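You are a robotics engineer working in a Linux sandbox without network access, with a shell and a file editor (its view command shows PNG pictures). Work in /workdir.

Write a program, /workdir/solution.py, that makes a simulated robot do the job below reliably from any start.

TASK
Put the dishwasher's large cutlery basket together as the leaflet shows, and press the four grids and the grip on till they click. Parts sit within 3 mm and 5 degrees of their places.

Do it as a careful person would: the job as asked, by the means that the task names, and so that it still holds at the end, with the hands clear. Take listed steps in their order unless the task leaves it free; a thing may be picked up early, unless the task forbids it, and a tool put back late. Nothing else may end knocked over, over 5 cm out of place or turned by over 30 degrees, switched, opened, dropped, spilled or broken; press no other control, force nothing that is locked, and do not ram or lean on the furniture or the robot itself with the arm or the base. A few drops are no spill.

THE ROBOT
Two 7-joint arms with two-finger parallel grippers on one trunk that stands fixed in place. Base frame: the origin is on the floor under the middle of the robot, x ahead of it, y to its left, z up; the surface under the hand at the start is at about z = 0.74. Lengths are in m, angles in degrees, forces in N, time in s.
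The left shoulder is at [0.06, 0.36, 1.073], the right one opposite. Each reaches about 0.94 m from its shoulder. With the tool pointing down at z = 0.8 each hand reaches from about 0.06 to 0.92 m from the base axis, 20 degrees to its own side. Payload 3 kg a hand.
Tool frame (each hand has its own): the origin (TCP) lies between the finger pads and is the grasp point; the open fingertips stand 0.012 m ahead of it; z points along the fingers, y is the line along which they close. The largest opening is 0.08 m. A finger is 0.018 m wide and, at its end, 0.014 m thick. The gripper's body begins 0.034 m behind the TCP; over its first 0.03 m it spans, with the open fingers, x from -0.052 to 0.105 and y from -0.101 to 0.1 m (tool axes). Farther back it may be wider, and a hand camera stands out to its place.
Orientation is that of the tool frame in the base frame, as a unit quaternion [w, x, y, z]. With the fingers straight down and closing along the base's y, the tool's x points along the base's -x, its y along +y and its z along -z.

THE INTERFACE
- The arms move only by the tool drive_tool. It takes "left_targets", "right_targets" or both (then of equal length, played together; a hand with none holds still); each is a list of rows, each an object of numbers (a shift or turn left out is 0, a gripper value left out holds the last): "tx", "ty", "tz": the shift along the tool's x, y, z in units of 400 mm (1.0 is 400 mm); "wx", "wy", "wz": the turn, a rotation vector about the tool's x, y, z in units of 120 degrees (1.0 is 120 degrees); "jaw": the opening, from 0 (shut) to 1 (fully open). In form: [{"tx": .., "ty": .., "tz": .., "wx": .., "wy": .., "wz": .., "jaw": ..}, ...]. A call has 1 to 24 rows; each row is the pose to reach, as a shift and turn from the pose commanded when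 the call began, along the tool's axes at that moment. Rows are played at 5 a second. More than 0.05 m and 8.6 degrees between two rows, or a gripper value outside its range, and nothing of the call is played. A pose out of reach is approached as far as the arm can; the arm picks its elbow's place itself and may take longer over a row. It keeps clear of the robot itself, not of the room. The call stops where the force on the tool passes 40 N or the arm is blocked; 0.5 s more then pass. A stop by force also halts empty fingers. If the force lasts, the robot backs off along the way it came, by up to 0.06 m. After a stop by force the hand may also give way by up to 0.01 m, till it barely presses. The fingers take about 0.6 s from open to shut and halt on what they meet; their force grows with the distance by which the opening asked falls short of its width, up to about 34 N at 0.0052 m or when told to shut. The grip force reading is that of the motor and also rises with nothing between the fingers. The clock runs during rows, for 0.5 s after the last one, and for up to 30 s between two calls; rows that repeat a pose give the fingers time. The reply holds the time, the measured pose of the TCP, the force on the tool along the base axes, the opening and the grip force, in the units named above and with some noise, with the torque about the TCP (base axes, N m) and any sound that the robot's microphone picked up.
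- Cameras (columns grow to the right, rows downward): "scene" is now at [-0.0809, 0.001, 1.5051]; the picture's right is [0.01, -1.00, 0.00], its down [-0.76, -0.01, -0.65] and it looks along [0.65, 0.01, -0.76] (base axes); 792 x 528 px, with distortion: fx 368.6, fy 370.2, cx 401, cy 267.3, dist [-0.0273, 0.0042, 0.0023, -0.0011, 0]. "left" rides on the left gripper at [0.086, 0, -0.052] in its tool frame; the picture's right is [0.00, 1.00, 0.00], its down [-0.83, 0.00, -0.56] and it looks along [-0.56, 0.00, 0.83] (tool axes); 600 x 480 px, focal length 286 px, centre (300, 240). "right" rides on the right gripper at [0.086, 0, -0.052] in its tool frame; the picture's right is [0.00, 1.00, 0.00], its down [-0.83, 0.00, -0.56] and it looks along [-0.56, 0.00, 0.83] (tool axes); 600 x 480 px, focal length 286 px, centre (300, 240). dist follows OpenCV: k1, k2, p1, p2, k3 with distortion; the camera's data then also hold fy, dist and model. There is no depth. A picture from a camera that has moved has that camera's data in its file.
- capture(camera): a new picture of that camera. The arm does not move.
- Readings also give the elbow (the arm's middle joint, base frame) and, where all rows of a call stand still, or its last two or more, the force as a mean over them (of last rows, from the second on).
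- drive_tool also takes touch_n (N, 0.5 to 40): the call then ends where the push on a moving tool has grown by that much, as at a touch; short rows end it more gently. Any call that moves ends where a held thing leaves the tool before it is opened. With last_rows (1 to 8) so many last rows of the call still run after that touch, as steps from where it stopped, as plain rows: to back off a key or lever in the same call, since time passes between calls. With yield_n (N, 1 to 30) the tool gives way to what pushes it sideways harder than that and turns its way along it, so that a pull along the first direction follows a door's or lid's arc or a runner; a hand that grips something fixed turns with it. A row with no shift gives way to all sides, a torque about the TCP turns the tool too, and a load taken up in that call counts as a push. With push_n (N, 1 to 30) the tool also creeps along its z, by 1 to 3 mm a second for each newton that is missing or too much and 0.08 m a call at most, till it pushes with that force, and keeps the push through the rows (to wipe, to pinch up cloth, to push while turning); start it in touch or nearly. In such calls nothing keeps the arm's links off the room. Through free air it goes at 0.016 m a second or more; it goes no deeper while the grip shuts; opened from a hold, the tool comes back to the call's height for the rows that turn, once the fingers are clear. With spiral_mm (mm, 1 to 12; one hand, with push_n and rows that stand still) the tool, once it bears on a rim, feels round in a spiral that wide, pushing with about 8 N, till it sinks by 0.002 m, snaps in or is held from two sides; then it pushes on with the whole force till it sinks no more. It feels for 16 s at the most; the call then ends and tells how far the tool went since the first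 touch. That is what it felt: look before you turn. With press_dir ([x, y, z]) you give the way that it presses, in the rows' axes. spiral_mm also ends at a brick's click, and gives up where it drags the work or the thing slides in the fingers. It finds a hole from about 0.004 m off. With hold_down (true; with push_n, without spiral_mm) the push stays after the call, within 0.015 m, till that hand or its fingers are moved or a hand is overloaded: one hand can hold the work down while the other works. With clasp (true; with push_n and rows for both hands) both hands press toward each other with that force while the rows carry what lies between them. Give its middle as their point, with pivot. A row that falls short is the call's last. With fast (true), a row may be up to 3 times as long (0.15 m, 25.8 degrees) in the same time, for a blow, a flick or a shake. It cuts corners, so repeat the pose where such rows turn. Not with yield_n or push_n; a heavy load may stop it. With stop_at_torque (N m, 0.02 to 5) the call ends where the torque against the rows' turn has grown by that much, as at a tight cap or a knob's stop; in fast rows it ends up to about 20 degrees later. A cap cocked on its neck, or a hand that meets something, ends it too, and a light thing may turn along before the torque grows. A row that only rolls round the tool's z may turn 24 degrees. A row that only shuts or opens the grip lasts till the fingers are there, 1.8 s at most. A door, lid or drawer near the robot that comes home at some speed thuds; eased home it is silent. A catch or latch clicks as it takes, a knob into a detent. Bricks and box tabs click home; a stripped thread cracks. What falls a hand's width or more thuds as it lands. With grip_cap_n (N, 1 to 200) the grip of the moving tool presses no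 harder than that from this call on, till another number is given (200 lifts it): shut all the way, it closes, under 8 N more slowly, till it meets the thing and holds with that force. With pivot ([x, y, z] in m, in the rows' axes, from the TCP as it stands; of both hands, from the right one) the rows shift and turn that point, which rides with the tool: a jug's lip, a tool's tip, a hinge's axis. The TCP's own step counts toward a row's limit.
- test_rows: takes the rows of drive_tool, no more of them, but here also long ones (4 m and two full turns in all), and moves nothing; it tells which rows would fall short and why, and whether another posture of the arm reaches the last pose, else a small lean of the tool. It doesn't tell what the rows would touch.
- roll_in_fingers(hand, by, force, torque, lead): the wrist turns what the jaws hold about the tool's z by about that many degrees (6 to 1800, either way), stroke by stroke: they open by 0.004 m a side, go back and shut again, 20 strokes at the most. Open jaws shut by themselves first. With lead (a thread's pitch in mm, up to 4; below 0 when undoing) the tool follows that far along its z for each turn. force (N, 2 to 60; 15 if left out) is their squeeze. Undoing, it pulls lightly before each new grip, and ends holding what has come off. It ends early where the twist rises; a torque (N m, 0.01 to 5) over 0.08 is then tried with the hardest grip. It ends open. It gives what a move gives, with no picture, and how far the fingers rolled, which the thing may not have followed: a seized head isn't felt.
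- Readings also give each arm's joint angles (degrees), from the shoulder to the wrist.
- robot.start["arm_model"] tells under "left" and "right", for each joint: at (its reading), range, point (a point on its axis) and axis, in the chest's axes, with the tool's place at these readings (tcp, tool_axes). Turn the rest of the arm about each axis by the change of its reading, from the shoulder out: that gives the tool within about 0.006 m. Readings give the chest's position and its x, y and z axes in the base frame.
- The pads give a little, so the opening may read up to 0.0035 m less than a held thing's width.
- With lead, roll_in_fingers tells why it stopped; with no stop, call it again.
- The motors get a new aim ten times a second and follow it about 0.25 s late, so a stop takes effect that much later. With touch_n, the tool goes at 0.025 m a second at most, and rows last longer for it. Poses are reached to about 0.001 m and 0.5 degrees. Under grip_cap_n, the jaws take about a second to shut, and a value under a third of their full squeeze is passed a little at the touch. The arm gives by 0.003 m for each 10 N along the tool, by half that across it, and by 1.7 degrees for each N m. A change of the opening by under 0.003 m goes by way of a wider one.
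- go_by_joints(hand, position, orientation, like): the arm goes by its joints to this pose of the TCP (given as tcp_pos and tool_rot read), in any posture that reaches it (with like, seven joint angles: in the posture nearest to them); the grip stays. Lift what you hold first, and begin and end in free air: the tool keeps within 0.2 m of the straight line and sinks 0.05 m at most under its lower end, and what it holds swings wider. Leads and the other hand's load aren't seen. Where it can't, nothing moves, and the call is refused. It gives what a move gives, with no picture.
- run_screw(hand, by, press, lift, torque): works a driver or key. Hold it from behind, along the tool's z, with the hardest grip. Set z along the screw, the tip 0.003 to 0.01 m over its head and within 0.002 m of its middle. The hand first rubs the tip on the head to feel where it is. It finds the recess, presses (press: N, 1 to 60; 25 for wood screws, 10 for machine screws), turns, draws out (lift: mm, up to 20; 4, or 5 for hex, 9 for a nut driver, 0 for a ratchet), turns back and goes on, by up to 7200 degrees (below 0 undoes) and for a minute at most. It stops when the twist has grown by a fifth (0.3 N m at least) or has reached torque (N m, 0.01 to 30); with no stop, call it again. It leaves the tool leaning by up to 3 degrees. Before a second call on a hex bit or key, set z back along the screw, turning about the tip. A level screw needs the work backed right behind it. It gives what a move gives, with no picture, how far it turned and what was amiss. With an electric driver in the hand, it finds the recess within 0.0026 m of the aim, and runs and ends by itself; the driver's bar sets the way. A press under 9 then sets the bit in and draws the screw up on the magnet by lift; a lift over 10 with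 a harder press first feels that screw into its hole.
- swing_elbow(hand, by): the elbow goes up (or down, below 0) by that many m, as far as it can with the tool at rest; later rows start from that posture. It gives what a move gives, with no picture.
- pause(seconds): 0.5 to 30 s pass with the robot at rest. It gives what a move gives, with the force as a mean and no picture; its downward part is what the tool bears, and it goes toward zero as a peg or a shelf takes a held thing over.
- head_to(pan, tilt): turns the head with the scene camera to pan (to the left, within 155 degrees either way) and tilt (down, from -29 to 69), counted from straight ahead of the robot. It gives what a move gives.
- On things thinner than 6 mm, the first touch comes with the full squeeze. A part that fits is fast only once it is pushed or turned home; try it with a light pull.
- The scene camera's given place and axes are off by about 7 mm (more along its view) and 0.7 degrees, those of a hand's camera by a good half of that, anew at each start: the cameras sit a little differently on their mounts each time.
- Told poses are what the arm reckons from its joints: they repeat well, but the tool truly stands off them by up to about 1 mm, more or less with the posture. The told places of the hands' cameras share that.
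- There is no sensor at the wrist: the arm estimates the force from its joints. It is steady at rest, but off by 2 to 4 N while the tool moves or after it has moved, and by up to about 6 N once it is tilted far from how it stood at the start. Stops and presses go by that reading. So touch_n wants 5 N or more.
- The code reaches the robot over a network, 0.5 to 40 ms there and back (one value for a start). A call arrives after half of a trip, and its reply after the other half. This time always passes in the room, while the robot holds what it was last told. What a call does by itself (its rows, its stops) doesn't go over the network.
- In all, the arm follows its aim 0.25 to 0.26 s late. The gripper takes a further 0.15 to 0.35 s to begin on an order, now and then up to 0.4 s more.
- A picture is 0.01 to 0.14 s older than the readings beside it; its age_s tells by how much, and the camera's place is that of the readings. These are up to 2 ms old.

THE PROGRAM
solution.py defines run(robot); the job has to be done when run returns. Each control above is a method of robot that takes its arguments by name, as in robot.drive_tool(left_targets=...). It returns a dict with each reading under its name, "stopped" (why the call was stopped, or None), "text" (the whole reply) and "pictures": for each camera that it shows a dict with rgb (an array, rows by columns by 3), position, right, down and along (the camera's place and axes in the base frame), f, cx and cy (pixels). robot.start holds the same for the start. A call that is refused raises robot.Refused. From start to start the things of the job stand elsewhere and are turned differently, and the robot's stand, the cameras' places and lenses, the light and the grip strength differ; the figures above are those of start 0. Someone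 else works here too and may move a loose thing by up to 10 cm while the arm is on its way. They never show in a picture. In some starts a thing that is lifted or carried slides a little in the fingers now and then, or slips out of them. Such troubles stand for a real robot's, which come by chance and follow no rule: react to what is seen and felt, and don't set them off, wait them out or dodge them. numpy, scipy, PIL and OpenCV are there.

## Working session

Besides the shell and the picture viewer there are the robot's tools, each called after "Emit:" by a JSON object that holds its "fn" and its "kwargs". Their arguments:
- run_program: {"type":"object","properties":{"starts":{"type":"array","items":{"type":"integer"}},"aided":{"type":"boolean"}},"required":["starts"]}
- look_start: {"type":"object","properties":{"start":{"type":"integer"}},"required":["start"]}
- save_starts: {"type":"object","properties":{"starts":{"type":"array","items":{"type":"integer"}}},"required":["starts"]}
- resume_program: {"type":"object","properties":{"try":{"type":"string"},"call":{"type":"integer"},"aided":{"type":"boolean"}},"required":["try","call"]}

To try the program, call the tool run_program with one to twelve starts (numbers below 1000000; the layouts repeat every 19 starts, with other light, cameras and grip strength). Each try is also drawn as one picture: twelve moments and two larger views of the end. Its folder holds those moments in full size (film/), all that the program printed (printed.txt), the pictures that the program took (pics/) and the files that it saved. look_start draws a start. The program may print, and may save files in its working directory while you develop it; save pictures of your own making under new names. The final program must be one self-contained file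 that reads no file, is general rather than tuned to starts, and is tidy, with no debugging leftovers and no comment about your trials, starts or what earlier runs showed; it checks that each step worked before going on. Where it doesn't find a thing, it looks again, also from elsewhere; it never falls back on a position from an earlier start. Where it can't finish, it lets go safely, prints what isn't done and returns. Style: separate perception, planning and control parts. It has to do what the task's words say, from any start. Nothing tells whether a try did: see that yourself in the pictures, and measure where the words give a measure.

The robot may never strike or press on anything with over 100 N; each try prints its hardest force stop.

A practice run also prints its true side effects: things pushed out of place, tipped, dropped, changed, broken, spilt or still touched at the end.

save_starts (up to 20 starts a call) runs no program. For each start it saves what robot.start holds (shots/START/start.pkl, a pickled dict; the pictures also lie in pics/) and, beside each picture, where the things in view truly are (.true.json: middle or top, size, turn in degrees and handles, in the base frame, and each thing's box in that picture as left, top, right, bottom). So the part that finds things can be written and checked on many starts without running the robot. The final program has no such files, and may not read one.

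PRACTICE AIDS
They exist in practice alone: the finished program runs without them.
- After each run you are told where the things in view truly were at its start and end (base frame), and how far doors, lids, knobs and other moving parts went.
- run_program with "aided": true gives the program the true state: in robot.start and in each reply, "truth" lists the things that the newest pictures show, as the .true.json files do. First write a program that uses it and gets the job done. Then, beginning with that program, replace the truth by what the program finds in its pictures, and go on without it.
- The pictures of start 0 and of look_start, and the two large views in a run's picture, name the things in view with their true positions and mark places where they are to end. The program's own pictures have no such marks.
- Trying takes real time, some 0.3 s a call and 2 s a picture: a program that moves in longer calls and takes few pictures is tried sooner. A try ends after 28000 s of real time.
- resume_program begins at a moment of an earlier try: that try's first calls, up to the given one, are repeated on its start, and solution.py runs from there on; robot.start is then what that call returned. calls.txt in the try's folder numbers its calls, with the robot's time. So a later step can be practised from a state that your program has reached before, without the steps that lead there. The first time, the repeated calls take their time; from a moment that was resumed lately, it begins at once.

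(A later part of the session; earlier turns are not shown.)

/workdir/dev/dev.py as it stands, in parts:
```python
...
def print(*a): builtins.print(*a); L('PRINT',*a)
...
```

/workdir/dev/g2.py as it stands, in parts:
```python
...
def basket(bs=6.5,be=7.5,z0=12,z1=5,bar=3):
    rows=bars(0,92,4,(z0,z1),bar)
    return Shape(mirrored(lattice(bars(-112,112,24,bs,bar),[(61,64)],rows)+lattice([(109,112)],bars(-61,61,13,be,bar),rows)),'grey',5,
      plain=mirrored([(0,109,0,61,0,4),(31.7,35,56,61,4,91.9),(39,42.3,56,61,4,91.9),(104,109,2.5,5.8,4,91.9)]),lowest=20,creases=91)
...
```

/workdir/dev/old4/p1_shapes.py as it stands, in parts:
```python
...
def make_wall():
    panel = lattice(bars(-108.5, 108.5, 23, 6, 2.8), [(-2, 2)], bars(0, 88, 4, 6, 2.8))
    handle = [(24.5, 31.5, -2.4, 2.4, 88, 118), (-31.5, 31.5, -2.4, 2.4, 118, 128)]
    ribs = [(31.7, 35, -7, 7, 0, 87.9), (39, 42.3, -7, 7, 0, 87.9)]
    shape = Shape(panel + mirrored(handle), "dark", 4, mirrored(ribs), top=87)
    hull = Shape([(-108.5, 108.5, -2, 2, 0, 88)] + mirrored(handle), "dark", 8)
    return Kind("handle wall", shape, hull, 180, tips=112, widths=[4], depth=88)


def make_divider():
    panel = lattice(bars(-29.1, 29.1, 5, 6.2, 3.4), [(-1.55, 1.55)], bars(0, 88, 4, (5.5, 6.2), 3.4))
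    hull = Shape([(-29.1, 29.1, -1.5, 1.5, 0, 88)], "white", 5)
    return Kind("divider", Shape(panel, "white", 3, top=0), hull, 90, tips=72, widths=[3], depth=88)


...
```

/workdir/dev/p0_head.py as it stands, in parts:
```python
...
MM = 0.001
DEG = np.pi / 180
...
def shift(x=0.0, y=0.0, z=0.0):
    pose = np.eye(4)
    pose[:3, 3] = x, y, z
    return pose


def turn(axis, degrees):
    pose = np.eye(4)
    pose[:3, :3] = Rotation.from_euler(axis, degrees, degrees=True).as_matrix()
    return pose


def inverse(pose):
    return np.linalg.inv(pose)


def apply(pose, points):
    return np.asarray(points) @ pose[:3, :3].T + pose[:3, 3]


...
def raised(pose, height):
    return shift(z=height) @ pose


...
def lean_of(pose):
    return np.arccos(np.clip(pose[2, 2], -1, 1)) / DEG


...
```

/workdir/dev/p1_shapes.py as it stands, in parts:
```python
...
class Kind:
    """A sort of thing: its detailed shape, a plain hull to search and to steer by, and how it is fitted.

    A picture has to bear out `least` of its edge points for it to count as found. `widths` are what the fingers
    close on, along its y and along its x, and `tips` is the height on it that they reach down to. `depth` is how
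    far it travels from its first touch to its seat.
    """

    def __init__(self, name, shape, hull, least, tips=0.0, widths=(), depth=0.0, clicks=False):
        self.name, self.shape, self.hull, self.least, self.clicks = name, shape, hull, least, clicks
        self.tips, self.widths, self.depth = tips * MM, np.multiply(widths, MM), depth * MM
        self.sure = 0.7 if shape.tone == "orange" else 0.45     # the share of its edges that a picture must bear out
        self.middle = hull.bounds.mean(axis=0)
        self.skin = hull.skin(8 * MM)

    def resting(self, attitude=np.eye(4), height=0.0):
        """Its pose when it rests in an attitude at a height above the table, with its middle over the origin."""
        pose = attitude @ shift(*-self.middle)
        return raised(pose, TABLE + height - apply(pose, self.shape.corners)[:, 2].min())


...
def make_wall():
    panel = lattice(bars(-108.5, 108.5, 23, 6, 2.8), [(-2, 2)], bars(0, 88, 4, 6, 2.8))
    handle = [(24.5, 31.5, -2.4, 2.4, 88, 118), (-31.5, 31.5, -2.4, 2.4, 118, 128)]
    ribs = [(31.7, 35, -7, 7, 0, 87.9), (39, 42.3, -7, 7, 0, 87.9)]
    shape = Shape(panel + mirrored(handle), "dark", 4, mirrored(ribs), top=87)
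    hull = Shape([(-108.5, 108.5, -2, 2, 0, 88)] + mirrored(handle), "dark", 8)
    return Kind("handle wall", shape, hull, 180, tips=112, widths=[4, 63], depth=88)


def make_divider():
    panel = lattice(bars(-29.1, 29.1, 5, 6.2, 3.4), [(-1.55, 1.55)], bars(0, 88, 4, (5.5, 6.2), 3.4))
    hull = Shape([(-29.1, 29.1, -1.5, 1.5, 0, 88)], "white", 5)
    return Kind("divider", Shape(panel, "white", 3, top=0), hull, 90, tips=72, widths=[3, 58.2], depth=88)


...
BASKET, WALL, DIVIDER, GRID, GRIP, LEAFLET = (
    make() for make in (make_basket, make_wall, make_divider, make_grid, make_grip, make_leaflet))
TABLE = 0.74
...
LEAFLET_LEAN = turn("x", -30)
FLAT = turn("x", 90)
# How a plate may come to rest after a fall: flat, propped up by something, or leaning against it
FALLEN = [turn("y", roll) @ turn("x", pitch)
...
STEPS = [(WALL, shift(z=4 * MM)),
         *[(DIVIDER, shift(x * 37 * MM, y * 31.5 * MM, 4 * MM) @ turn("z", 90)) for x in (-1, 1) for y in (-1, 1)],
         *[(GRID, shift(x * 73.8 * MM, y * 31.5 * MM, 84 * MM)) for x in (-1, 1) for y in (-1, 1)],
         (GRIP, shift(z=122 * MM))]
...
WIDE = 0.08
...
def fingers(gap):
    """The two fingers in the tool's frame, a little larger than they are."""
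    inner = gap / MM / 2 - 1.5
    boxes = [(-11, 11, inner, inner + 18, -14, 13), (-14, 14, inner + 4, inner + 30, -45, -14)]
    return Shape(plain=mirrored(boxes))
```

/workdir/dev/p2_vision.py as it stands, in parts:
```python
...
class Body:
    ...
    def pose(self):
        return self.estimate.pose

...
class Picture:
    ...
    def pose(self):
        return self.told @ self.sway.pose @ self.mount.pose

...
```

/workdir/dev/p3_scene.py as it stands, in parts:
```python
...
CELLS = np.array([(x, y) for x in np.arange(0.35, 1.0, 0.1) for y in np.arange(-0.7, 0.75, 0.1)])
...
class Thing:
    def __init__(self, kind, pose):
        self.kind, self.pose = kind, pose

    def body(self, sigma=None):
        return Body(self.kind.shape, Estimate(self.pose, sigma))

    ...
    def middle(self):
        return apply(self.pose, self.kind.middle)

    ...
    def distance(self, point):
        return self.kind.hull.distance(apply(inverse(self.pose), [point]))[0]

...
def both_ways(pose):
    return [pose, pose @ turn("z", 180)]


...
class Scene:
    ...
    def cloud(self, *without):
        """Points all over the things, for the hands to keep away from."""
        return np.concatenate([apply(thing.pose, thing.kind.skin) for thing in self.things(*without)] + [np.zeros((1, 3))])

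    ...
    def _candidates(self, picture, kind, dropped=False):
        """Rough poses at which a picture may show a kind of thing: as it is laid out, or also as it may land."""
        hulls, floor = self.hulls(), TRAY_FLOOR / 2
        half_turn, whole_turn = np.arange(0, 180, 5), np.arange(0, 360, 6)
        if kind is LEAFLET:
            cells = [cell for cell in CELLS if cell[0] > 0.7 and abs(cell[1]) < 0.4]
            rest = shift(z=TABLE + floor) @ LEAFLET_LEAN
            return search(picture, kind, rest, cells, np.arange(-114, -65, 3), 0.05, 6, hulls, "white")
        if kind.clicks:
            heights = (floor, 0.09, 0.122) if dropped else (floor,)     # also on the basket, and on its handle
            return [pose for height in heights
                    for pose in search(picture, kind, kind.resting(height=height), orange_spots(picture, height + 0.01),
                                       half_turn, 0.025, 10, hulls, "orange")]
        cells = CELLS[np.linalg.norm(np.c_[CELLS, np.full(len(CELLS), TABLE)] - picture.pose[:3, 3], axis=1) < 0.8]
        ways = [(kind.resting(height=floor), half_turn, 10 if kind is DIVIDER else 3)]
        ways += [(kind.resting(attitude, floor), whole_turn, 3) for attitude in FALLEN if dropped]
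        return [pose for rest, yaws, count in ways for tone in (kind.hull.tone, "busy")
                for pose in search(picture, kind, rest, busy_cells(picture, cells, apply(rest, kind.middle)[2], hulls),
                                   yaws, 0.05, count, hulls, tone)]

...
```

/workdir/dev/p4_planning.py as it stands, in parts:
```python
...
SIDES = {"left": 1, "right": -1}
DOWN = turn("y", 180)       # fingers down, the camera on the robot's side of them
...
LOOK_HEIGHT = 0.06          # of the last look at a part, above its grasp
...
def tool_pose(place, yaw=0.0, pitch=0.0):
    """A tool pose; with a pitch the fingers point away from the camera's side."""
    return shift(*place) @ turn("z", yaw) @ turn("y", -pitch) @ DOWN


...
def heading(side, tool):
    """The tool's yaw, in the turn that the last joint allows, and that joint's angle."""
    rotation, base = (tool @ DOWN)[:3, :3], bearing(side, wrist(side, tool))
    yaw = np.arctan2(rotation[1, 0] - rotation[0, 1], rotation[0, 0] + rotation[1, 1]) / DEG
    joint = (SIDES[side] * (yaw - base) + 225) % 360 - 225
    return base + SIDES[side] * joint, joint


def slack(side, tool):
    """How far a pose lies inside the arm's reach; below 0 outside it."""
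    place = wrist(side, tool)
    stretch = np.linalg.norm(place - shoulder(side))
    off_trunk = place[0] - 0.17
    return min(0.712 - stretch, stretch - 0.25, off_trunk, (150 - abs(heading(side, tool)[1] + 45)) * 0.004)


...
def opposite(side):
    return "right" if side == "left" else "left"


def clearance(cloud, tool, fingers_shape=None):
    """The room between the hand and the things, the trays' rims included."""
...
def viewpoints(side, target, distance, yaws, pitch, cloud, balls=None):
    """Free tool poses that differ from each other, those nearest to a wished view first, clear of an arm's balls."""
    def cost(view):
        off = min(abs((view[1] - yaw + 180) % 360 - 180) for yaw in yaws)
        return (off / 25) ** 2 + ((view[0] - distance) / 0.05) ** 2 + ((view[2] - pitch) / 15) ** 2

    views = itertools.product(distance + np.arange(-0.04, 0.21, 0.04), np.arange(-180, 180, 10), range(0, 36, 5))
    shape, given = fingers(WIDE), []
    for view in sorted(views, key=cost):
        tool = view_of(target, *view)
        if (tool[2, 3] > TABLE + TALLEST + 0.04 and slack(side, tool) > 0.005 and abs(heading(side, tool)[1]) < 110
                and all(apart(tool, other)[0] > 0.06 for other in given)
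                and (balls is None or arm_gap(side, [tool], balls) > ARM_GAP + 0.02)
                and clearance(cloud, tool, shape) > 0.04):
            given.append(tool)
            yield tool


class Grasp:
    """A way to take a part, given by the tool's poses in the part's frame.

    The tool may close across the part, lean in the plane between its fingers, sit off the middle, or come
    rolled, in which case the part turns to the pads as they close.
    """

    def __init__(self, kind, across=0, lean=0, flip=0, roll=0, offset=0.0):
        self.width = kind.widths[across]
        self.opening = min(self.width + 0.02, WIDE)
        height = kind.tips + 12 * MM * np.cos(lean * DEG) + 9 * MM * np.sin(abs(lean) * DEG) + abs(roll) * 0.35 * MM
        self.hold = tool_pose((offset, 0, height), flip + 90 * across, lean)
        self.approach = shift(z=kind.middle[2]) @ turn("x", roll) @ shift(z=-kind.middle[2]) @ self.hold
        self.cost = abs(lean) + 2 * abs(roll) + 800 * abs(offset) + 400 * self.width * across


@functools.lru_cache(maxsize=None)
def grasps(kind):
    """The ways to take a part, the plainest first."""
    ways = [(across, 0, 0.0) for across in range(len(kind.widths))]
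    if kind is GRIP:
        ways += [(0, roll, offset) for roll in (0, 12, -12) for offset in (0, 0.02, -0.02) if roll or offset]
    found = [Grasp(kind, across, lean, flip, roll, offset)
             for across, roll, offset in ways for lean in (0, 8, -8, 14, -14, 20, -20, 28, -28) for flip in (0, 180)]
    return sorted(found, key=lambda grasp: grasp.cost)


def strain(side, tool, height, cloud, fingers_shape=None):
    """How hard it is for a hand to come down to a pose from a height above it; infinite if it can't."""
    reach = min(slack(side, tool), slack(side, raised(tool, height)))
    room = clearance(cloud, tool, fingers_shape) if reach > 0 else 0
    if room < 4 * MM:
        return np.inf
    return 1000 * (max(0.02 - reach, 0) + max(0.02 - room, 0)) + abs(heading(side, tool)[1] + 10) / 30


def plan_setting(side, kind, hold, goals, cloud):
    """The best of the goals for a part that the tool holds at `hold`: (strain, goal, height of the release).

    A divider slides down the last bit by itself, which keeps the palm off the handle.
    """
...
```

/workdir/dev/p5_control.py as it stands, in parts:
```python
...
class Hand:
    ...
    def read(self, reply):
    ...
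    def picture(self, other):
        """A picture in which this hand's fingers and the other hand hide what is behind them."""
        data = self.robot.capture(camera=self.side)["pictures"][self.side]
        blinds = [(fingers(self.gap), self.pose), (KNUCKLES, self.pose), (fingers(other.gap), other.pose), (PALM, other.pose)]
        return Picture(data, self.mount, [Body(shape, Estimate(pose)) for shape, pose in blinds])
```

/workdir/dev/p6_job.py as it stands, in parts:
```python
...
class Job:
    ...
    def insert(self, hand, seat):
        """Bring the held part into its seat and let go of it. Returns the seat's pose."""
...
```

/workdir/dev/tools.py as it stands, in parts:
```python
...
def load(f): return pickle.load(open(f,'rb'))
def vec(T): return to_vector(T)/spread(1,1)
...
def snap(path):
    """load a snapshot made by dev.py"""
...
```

```bash
cd /workdir/dev; python3 - <<'E'
def sub(f,a,b):
    s=open(f).read(); assert s.count(a)==1,(f,a,s.count(a)); open(f,'w').write(s.replace(a,b))
sub('p3_scene.py','''        cells = CELLS[np.linalg.norm(np.c_[CELLS, np.full(len(CELLS), TABLE)] - picture.pose[:3, 3], axis=1) < 0.8]
''','''        distances = np.linalg.norm(np.c_[CELLS, np.full(len(CELLS), TABLE)] - picture.pose[:3, 3], axis=1)
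        cells = CELLS[distances < (0.55 if dropped else 0.8)]
''')
sub('p3_scene.py','''        self.kind, self.pose = kind, pose

    def body''','''        self.kind, self.pose = kind, pose
        self.failed = []        # the grasps that have been tried on it in vain

    def body''')
sub('p4_planning.py','np.arange(-180, 180, 10), range(0, 36, 5))','np.arange(-180, 180, 10), range(-20, 36, 5))')
s=open('p4_planning.py').read()
a=s.index('class Grasp:')
s=s[:a]+'''class Grasp:
    """A way to take a part, given by the tool's poses in the part's frame before and after the fingers close."""

    def __init__(self, hold, width, cost, approach=None):
        self.hold, self.width, self.cost = hold, width, cost
        self.approach = hold if approach is None else approach
        self.opening = min(width + 0.02, WIDE)


def top_grasp(kind, across, lean, flip, roll=0, offset=0.0):
    """From above the part.

    The tool may close across it, lean in the plane between its fingers, sit off the middle, or come rolled, in
    which case the part turns to the pads as they close.
    """
    height = kind.tips + 12 * MM * np.cos(lean * DEG) + 9 * MM * np.sin(abs(lean) * DEG) + abs(roll) * 0.35 * MM
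    hold = tool_pose((offset, 0, height), flip + 90 * across, lean)
    cost = abs(lean) + 2 * abs(roll) + 800 * abs(offset) + 400 * kind.widths[across] * across
    return Grasp(hold, kind.widths[across], cost, shift(z=kind.middle[2]) @ turn("x", roll) @ shift(z=-kind.middle[2]) @ hold)


def edge_grasp(kind, lean, flip, height):
    """By the side edges of a plate that lies on its face; leaning by half a right angle, the tool can set it upright."""
    tip = (12 * abs(np.sin(lean * DEG)) + 9 * abs(np.cos(lean * DEG)) - 5) * MM
    hold = turn("z", flip) @ tool_pose((0, -np.sign(lean) * tip, height), 90, lean)
    return Grasp(hold, kind.widths[1], 20 + (abs(lean) - 90) % 45 / 5)


@functools.lru_cache(maxsize=None)
def grasps(kind, fallen=False):
    """The ways to take a part, the plainest first."""
    ways = [(0, 0, 0.0), (1, 0, 0.0)] if kind.clicks else [(0, 0, 0.0)]
    if kind is GRIP:
        ways += [(0, roll, offset) for roll in (0, 12, -12) for offset in (0, 0.02, -0.02) if roll or offset]
    found = [top_grasp(kind, across, lean, flip, roll, offset)
             for across, roll, offset in ways for lean in (0, 8, -8, 14, -14, 20, -20, 28, -28) for flip in (0, 180)]
    if fallen:
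        top = kind.hull.bounds[1, 2]
        ways = [(lean, top - down) for lean in (45, 52) for down in (0.01, 0.022)]
        ways += [(lean, height) for lean in (90, -90, 70, 110)
                 for height in ((0.044, 0.024, 0.064) if kind is DIVIDER else (0.103, 0.116))]
        found += [edge_grasp(kind, lean, flip, height) for lean, height in ways for flip in (0, 180)]
    return sorted(found, key=lambda grasp: grasp.cost)


def by_edges(kind, hold):
    """Is this a plate that is held by its side edges?"""
    return not kind.clicks and abs(hold[0, 1]) > 0.7


def strain(side, tool, height, cloud, fingers_shape=None):
    """How hard it is for a hand to come down to a pose from a height above it; infinite if it can't."""
    reach = min(slack(side, tool), slack(side, raised(tool, height)))
    room = clearance(cloud, tool, fingers_shape) if reach > 0 and lean_of(tool @ DOWN) < 55 else 0
    if room < 4 * MM:
        return np.inf
    return 1000 * (max(0.02 - reach, 0) + max(0.02 - room, 0)) + abs(heading(side, tool)[1] + 10) / 30


def plan_setting(side, kind, hold, goals, cloud):
    """The best of the goals for a part that the tool holds at `hold`: (strain, goal, height of the release).

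    A divider slides down the last bit by itself, which keeps the hand off the basket and its handle.
    """
    heights = (0.018, 0.03, 0.042, 0.054) if kind is DIVIDER and lean_of(goals[0]) < 45 else (0.0,)
    shape = fingers(WIDE) if by_edges(kind, hold) else None
    rated = [(strain(side, raised(goal @ hold, height), kind.depth + 0.06 - height, cloud, shape)
              + (500 if shape else 1500) * (height - heights[0]), goal, height) for goal in goals for height in heights]
    return min(rated, key=lambda each: each[0])


def plan_transfer(part, goals, cloud, sides=SIDES):
    """The best hand and grasp to take a part to one of the goals: (strain, side, grasp)."""
    best = (np.inf, None, None)
    for grasp, side in itertools.product(grasps(part.kind, part.fallen), sides):
        total = grasp.cost + 40 * part.failed.count((side, grasp))
        if total < best[0]:
            total += strain(side, part.pose @ grasp.approach, LOOK_HEIGHT + 0.1, cloud, fingers(grasp.opening))
        if total < best[0]:
            total += plan_setting(side, part.kind, grasp.hold, goals, cloud)[0]
        if total < best[0]:
            best = (total, side, grasp)
    return best


def free_places(cloud):
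    """Points on the bare table in front of the robot, the roomiest and handiest first."""
    tree = cKDTree(cloud[:, :2])
    spots = sorted(itertools.product(np.arange(0.38, 0.7, 0.04), np.arange(-0.24, 0.25, 0.04)),
                   key=lambda spot: abs(spot[0] - 0.44) + abs(spot[1]) - 3 * min(tree.query(spot)[0], 0.13))
    return [spot for spot in spots if tree.query(spot)[0] > 0.07]


def lying_poses(kind, flat, spot, yaws):
    return [shift(*spot) @ turn("z", yaw) @ kind.resting(FLAT if flat else np.eye(4)) for yaw in yaws]


def plan_relay(part, goals, cloud):
    """For a part that no one grasp takes to a goal: the poses on the table where it can be taken anew."""
    options = []
    for spot, yaw in itertools.product(free_places(cloud)[:12], range(0, 360 if part.fallen else 180, 45)):
        stop, = lying_poses(part.kind, part.fallen, spot, [yaw])
        onward = plan_transfer(Thing(part.kind, stop), goals, cloud)[0]
        if onward < 90:
            options.append((onward + plan_transfer(part, both_ways(stop), cloud)[0], both_ways(stop)))
            if options[-1][0] < (70 if part.fallen else 35):
                break
    return min(options, key=lambda option: option[0], default=(np.inf, None))


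def plan_drag(part, cloud):
    """For a plate that lies too near to something for a grasp: a hand, and its poses that drag the plate clear."""
    def room(offset):
        return tree.query(outline + offset)[0].min()

    tree, outline = cKDTree(cloud[:, :2]), apply(part.pose, part.kind.skin)[:, :2]
    offsets = [length * np.array([np.cos(angle), np.sin(angle)])
               for length in np.arange(0.04, 0.25, 0.03) for angle in np.arange(90, 271, 15) * DEG]
    offsets = [offset for offset in offsets if part.middle[0] + offset[0] > 0.38
               and all(room(share * offset) > min(room(0) - 3 * MM, 0.02) for share in np.linspace(0, 1, 10))]
    offsets.sort(key=lambda offset: np.linalg.norm(offset) + 2 * abs(offset[1]) - 6 * min(room(offset), 0.09))
    touch = raised(shift(*part.middle), 0.015)
    for offset in offsets:
        rated = [(abs(pitch) + max(strain(side, pose, 0.16, cloud, fingers(0)) for pose in poses), side, poses)
                 for side, yaw, pitch in itertools.product(SIDES, range(0, 360, 15), (0, -15, -30))
                 for poses in [[shift(*share * offset) @ touch @ tool_pose((0, 0, 0), yaw, pitch) for share in (0, 0.5, 1)]]]
        effort, side, poses = min(rated, key=lambda each: each[0])
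        if effort < np.inf:
            return side, poses[0], poses[-1]
    return None
'''
open('p4_planning.py','w').write(s)
E
cat > /tmp/t.py <<'E'
import sys; sys.path.insert(0,'/workdir/dev')
from tools import *
def tp(o,k):
    return shift(*o['centre'][:2])@turn('z',o['yaw'])@k.resting(turn('x',o['tilt']),0)
UP=shift(z=.088)@turn('y',180)
for s in (0,2,3,5,6,13):
    d='/workdir/runs/017_start%d/'%s
    _,S,p,k,at=snap(d+'d4.pkl'); S.loose=[]; S.fitted=[STEPS[0]]
    for o in load(d+'dt4.pkl'):
        if o['name'].startswith('small') and o['tilt']>45 and o['centre'][2]<.76:
            part=Thing(DIVIDER,tp(o,DIVIDER)); part.pose=raised(part.pose,o['centre'][2]-part.middle[2]); cloud=S.cloud(); goals=both_ways(S.basket.pose@STEPS[2][1]); t=time.time()
            e=[plan_transfer(Thing(DIVIDER,q),goals,cloud) for q in (part.pose,part.pose@UP)]
            r=plan_relay(part,goals,cloud); t1=time.time()-t
            g=plan_drag(part,cloud)
            print(s,o['centre'],o['yaw'],o['tilt'],'dist %.0f'%(S.basket.distance(part.middle)*1000),[(round(x[0]),x[1]) if x[1] else None for x in e],'relay %.0f'%r[0],r[1] and vec(shift(*apply(r[1][0],DIVIDER.middle)))[:2],'drag',g and (g[0],vec(g[2])[:2]-vec(g[1])[:2]),'%.0fs %.0fs'%(t1,time.time()-t-t1),flush=True)
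E
python3 /tmp/t.py
```

```text
0 [0.549, 0.379, 0.745] -94.0 90 dist 228 [None, None] relay 96 [ 380. -160.] drag ('left', array([-40.,   0.])) 4s 1s
0 [0.635, 0.101, 0.741] -116.0 90 dist 36 [None, None] relay inf [ 420. -120.] drag None 5s 34s
0 [0.612, 0.137, 0.744] 55.0 90 dist 54 [None, None] relay inf [ 420. -120.] drag None 5s 9s
0 [0.366, -0.193, 0.741] -112.0 90 dist 229 [None, None] relay 97 [ 380. -160.] drag None 4s 0s
2 [0.499, 0.417, 0.753] -175.0 105 dist 393 [None, (52, 'left')] relay 97 [ 380. -120.] drag ('left', array([-40.,   0.])) 4s 1s
2 [0.588, 0.096, 0.741] -78.0 90 dist 61 [None, None] relay inf [380.   0.] drag ('left', array([-49.5,  49.5])) 6s 1s
3 [0.748, 0.08, 0.741] -22.0 90 dist 59 [None, None] relay 99 [ 460. -160.] drag ('left', array([ 0., 70.])) 5s 0s
3 [0.718, 0.393, 0.745] -68.0 90 dist 297 [None, None] relay 97 [380. -80.] drag ('left', array([-40.,   0.])) 4s 1s
3 [0.743, 0.311, 0.745] -147.0 90 dist 244 [None, None] relay 97 [380. -80.] drag ('left', array([-40.,   0.])) 4s 0s
5 [0.505, 0.128, 0.741] 91.0 90 dist 50 [None, None] relay inf [ 420. -160.] drag None 5s 10s
5 [0.513, 0.24, 0.741] -103.0 90 dist 156 [None, None] relay 98 [ 420. -200.] drag ('left', array([-40.,   0.])) 5s 1s
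5 [0.66, 0.261, 0.75] -173.0 100 dist 234 [None, (54, 'left')] relay 102 [ 420. -200.] drag ('left', array([-40.,   0.])) 4s 1s
5 [0.526, 0.116, 0.744] -124.0 90 dist 48 [None, None] relay inf [ 420. -160.] drag None 6s 12s
6 [0.626, 0.267, 0.759] -76.0 74 dist 141 [(53, 'right'), None] relay 94 [380. 160.] drag ('left', array([-40.,   0.])) 6s 1s
6 [0.574, 0.18, 0.741] 50.0 90 dist 60 [None, None] relay 102 [ 460. -240.] drag ('left', array([-190.,    0.])) 7s 1s
13 [0.561, 0.263, 0.744] -132.0 93 dist 103 [None, None] relay inf None drag ('left', array([-10.35,  38.64])) 4s 1s
13 [0.606, 0.263, 0.741] -96.0 90 dist 109 [None, None] relay inf None drag ('left', array([-34.64,  20.  ])) 4s 1s
```

```bash
cd /workdir/dev; python3 - <<'E'
def sub(f,a,b):
    s=open(f).read(); assert s.count(a)==1,(f,a,s.count(a)); open(f,'w').write(s.replace(a,b))
sub('p1_shapes.py','tips=112, widths=[4, 63]','tips=112, widths=[4]')
sub('p1_shapes.py','tips=72, widths=[3, 58.2]','tips=72, widths=[3]')
sub('p1_shapes.py','along its y and along its x, and `tips` is the height on it that they reach down to. `depth` is how\n    far it travels','along its y and, where they can, its x, and `tips` is the height on it that they reach down to. `depth`\n    is how far it travels')
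sub('p1_shapes.py','''FLAT = turn("x", 90)
''','')
s=open('p4_planning.py').read()
a=s.index('class Grasp:')
s=s[:a]+'''class Grasp:
    """A way to take a part, given by the tool's poses in the part's frame after and before the fingers close."""

    def __init__(self, hold, width, cost, approach=None):
        self.hold, self.width, self.cost = hold, width, cost
        self.approach = hold if approach is None else approach
        self.opening = min(width + 0.02, WIDE)


@functools.lru_cache(maxsize=None)
def top_grasps(kind):
    """The ways to take a part from above, as it is to be set, the plainest first.

    The tool may close across it, lean in the plane between its fingers, sit off the middle, or come rolled, in
    which case the part turns to the pads as they close.
    """
    ways = [(across, 0, 0.0) for across in range(len(kind.widths))]
    if kind is GRIP:
        ways += [(0, roll, offset) for roll in (0, 12, -12) for offset in (0, 0.02, -0.02) if roll or offset]
    grasps = []
    for (across, roll, offset), lean, flip in itertools.product(ways, (0, 8, -8, 14, -14, 20, -20, 28, -28), (0, 180)):
        height = kind.tips + (12 * np.cos(lean * DEG) + 9 * np.sin(abs(lean) * DEG) + 0.35 * abs(roll)) * MM
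        hold = tool_pose((offset, 0, height), flip + 90 * across, lean)
        rolled = shift(z=kind.middle[2]) @ turn("x", roll) @ shift(z=-kind.middle[2])
        cost = abs(lean) + 2 * abs(roll) + 800 * abs(offset) + 400 * kind.widths[across] * across
        grasps.append(Grasp(hold, kind.widths[across], cost, rolled @ hold))
    return sorted(grasps, key=lambda grasp: grasp.cost)


@functools.lru_cache(maxsize=None)
def face_grasps(kind):
    """The ways to take a plate that lies flat, which leave its top free: by its side edges, or by a pair of ribs."""
    width, sideways, back = (58.2, (0,), 8) if kind is DIVIDER else (10.6, (37, -37), 12)
    return [Grasp(turn("z", face) @ tool_pose(np.array([x, -back, z]) * MM, 90, 90), width * MM, abs(z - 30) / 2)
            for z in (30, 44, 14) for x in sideways for face in (0, 180)]


def meeting_poses(giver):
    """Where a hand holds out a plate, half upright, for the other one to take."""
    return both_ways(shift(0.42, 0.03 * SIDES[giver], 0.96) @ turn("x", 45 * SIDES[giver]))


def strain(side, tool, height, cloud, fingers_shape=None):
    """How hard it is for a hand to come down to a pose from a height above it; infinite if it can't."""
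    reach = min(slack(side, tool), slack(side, raised(tool, height)))
    room = clearance(cloud, tool, fingers_shape) if reach > 0 and lean_of(tool @ DOWN) < 55 else 0
    if room < 4 * MM:
        return np.inf
    return 1000 * (max(0.02 - reach, 0) + max(0.02 - room, 0)) + abs(heading(side, tool)[1] + 10) / 30


def plan_setting(side, kind, hold, goals, cloud):
    """The best of the goals for a part that the tool holds at `hold`: (strain, goal, height of the release).

    A divider slides down the last bit by itself, which keeps the palm off the handle.
    """
    heights = (0.018, 0.03, 0.042) if kind is DIVIDER else (0.0,)
    rated = [(strain(side, raised(goal @ hold, height), kind.depth + 0.06 - height, cloud) + 1500 * (height - heights[0]),
              goal, height) for goal in goals for height in heights]
    return min(rated, key=lambda each: each[0])


def plan_transfer(part, goals, cloud, sides=SIDES, grasps=top_grasps):
    """The best hand and grasp to take a part to one of the goals: (strain, side, grasp)."""
    best = (np.inf, None, None)
    for grasp, side in itertools.product(grasps(part.kind), sides):
        total = grasp.cost + 20 * part.failed.count((side, grasp))
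        if total < best[0]:
            total += strain(side, part.pose @ grasp.approach, LOOK_HEIGHT + 0.1, cloud, fingers(grasp.opening))
        if total < best[0]:
            total += plan_setting(side, part.kind, grasp.hold, goals, cloud)[0]
        if total < best[0]:
            best = (total, side, grasp)
    return best


def free_places(cloud):
    """Poses on the bare table in front of the robot, the roomiest and handiest first."""
    tree = cKDTree(cloud[:, :2])
    spots = sorted(itertools.product(np.arange(0.38, 0.7, 0.04), np.arange(-0.24, 0.2, 0.04)),
                   key=lambda spot: abs(spot[0] - 0.48) + abs(spot[1]) - 3 * min(tree.query(spot)[0], 0.13))
    return [shift(*spot, TABLE) for spot in spots if tree.query(spot)[0] > 0.07]


def plan_relay(part, goals, cloud):
    """For a part that no one grasp takes to a goal: the poses on the table where it can be taken anew."""
    for place, yaw in itertools.product(free_places(cloud)[:12], (0, 90, 45, 135)):
        stop = place @ turn("z", yaw)
        if (plan_transfer(Thing(part.kind, stop), goals, cloud)[0] < 30
                and plan_transfer(part, both_ways(stop), cloud)[0] < np.inf):
            return both_ways(stop)
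    return None


def plan_handover(plate, goals, cloud):
    """For a plate that lies flat: (strain, the hand that picks it up, its pose). A divider may go either way up."""
    poses = [plate.pose] + [plate.pose @ shift(z=2 * plate.kind.middle[2]) @ turn("y", 180)] * (plate.kind is DIVIDER)
    options = []
    for giver in SIDES:
        onward = plan_transfer(Thing(plate.kind, meeting_poses(giver)[0]), goals, cloud, [opposite(giver)])[0]
        options += [(onward + plan_transfer(Thing(plate.kind, pose, plate.failed), meeting_poses(giver), cloud, [giver],
                                            face_grasps)[0], giver, pose) for pose in poses]
    return min(options, key=lambda option: option[0])


def plan_drag(plate, cloud):
    """For a plate that lies too near to something for a grasp: a hand, and the poses between which it drags it clear.

    The way leads toward the robot rather than sideways, where the trays stand.
    """
    def room(offset):
        return tree.query(skin[:, :2] + offset)[0].min()

    def free_for_grasp(offset):
        tool = shift(*offset) @ plate.pose @ face_grasps(plate.kind)[0].hold
        return min(clearance(cloud, tool @ turn("z", flip)) for flip in (0, 180)) > 0.02

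    tree, skin = cKDTree(cloud[:, :2]), apply(plate.pose, plate.kind.skin)
    inner = plate.middle + 0.7 * (skin - plate.middle)
    spot = raised(shift(*inner[tree.query(inner[:, :2])[0].argmax()]), 0.016)
    touches = [(side, spot @ tool_pose((0, 0, 0), yaw, pitch), abs(pitch) / 3)
               for side, yaw, pitch in itertools.product(SIDES, range(0, 360, 10), (0, 10, -20, -40))]
    touches.sort(key=lambda touch: touch[2] + strain(*touch[:2], 0.16, cloud, fingers(0)))
    offsets = [length * np.array([np.cos(angle), np.sin(angle)])
               for length in np.arange(0.03, 0.25, 0.02) for angle in np.arange(0, 360, 15) * DEG]
    for offset in sorted(offsets, key=lambda offset: np.linalg.norm(offset) + offset[0] / 2 + abs(offset[1])):
        shares = np.linspace(0, 1, 8)
        if (plate.middle[0] + offset[0] > 0.36 and free_for_grasp(offset)
                and all(room(share * offset) > min(room(0) - 3 * MM, 0.02) for share in shares)):
            for side, tool, _ in touches[:12]:
                if all(strain(side, shift(*share * offset) @ tool, 0.1, cloud, fingers(0)) < np.inf for share in shares):
                    return side, tool, shift(*offset) @ tool
    return None
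'''
open('p4_planning.py','w').write(s)
sub('p3_scene.py','''    def __init__(self, kind, pose):
        self.kind, self.pose = kind, pose
        self.failed = []        # the grasps that have been tried on it in vain
''','''    def __init__(self, kind, pose, failed=()):
        self.kind, self.pose = kind, pose
        self.failed = list(failed)      # the hands and grasps that have been tried on it in vain
''')
sub('p4_planning.py','''        tool = shift(*offset) @ plate.pose @ face_grasps(plate.kind)[0].hold
        return min(clearance(cloud, tool @ turn("z", flip)) for flip in (0, 180)) > 0.02
''','''        return any(clearance(cloud, shift(*offset) @ plate.pose @ grasp.hold) > 0.025 for grasp in face_grasps(plate.kind)[:4])
''')
E
cat > /tmp/t.py <<'E'
import sys; sys.path.insert(0,'/workdir/dev')
from tools import *
def tp(o,k):
    return shift(*o['centre'][:2])@turn('z',o['yaw'])@k.resting(turn('x',o['tilt']),0)
for s in (0,2,3,5,6,13):
    d='/workdir/runs/017_start%d/'%s
    _,S,p,k,at=snap(d+'d4.pkl'); S.loose=[]; S.fitted=[STEPS[0]]
    for o in load(d+'dt4.pkl'):
        if o['name'].startswith('small') and o['tilt']>45 and o['centre'][2]<.76:
            part=Thing(DIVIDER,tp(o,DIVIDER)); part.pose=raised(part.pose,o['centre'][2]-part.middle[2]); cloud=S.cloud(); goals=both_ways(S.basket.pose@STEPS[2][1]); t=time.time()
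            r=plan_handover(part,goals,cloud); t1=time.time()-t
            g=plan_drag(part,cloud) if r[0]>60 else '-'
            if g and g!='-':
                part.pose=g[2]@inverse(g[1])@part.pose; g=(g[0],vec(g[2])[:2]-vec(g[1])[:2],round(lean_of(g[1]@DOWN)),'then %.0f'%plan_handover(part,goals,cloud)[0])
            print(s,o['centre'],o['yaw'],o['tilt'],'hand %.0f %s'%r[:2],'drag',g,'%.0fs %.0fs'%(t1,time.time()-t-t1),flush=True)
E
python3 /tmp/t.py
```

```text
0 [0.549, 0.379, 0.745] -94.0 90 hand 14 left drag - 0s 0s
0 [0.635, 0.101, 0.741] -116.0 90 hand inf left drag ('left', array([ 28.47, 106.25]), 10, 'then 14') 0s 1s
0 [0.612, 0.137, 0.744] 55.0 90 hand inf left drag ('left', array([77.94, 45.  ]), 0, 'then 15') 0s 1s
0 [0.366, -0.193, 0.741] -112.0 90 hand 16 left drag - 0s 0s
2 [0.499, 0.417, 0.753] -175.0 105 hand 19 left drag - 0s 0s
2 [0.588, 0.096, 0.741] -78.0 90 hand inf left drag ('left', array([-190.,    0.]), 0, 'then 17') 0s 1s
3 [0.748, 0.08, 0.741] -22.0 90 hand 22 left drag - 0s 0s
3 [0.718, 0.393, 0.745] -68.0 90 hand 15 left drag - 0s 0s
3 [0.743, 0.311, 0.745] -147.0 90 hand 16 left drag - 0s 0s
5 [0.505, 0.128, 0.741] 91.0 90 hand inf left drag ('left', array([ 0., 90.]), 0, 'then 16') 0s 1s
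5 [0.513, 0.24, 0.741] -103.0 90 hand 15 left drag - 0s 0s
5 [0.66, 0.261, 0.75] -173.0 100 hand 24 left drag - 0s 0s
5 [0.526, 0.116, 0.744] -124.0 90 hand inf left drag ('left', array([23.29, 86.93]), 0, 'then 15') 0s 1s
6 [0.626, 0.267, 0.759] -76.0 74 hand 17 left drag - 0s 0s
6 [0.574, 0.18, 0.741] 50.0 90 hand 25 left drag - 0s 0s
13 [0.561, 0.263, 0.744] -132.0 93 hand 26 left drag - 0s 0s
13 [0.606, 0.263, 0.741] -96.0 90 hand 31 left drag - 0s 0s
```

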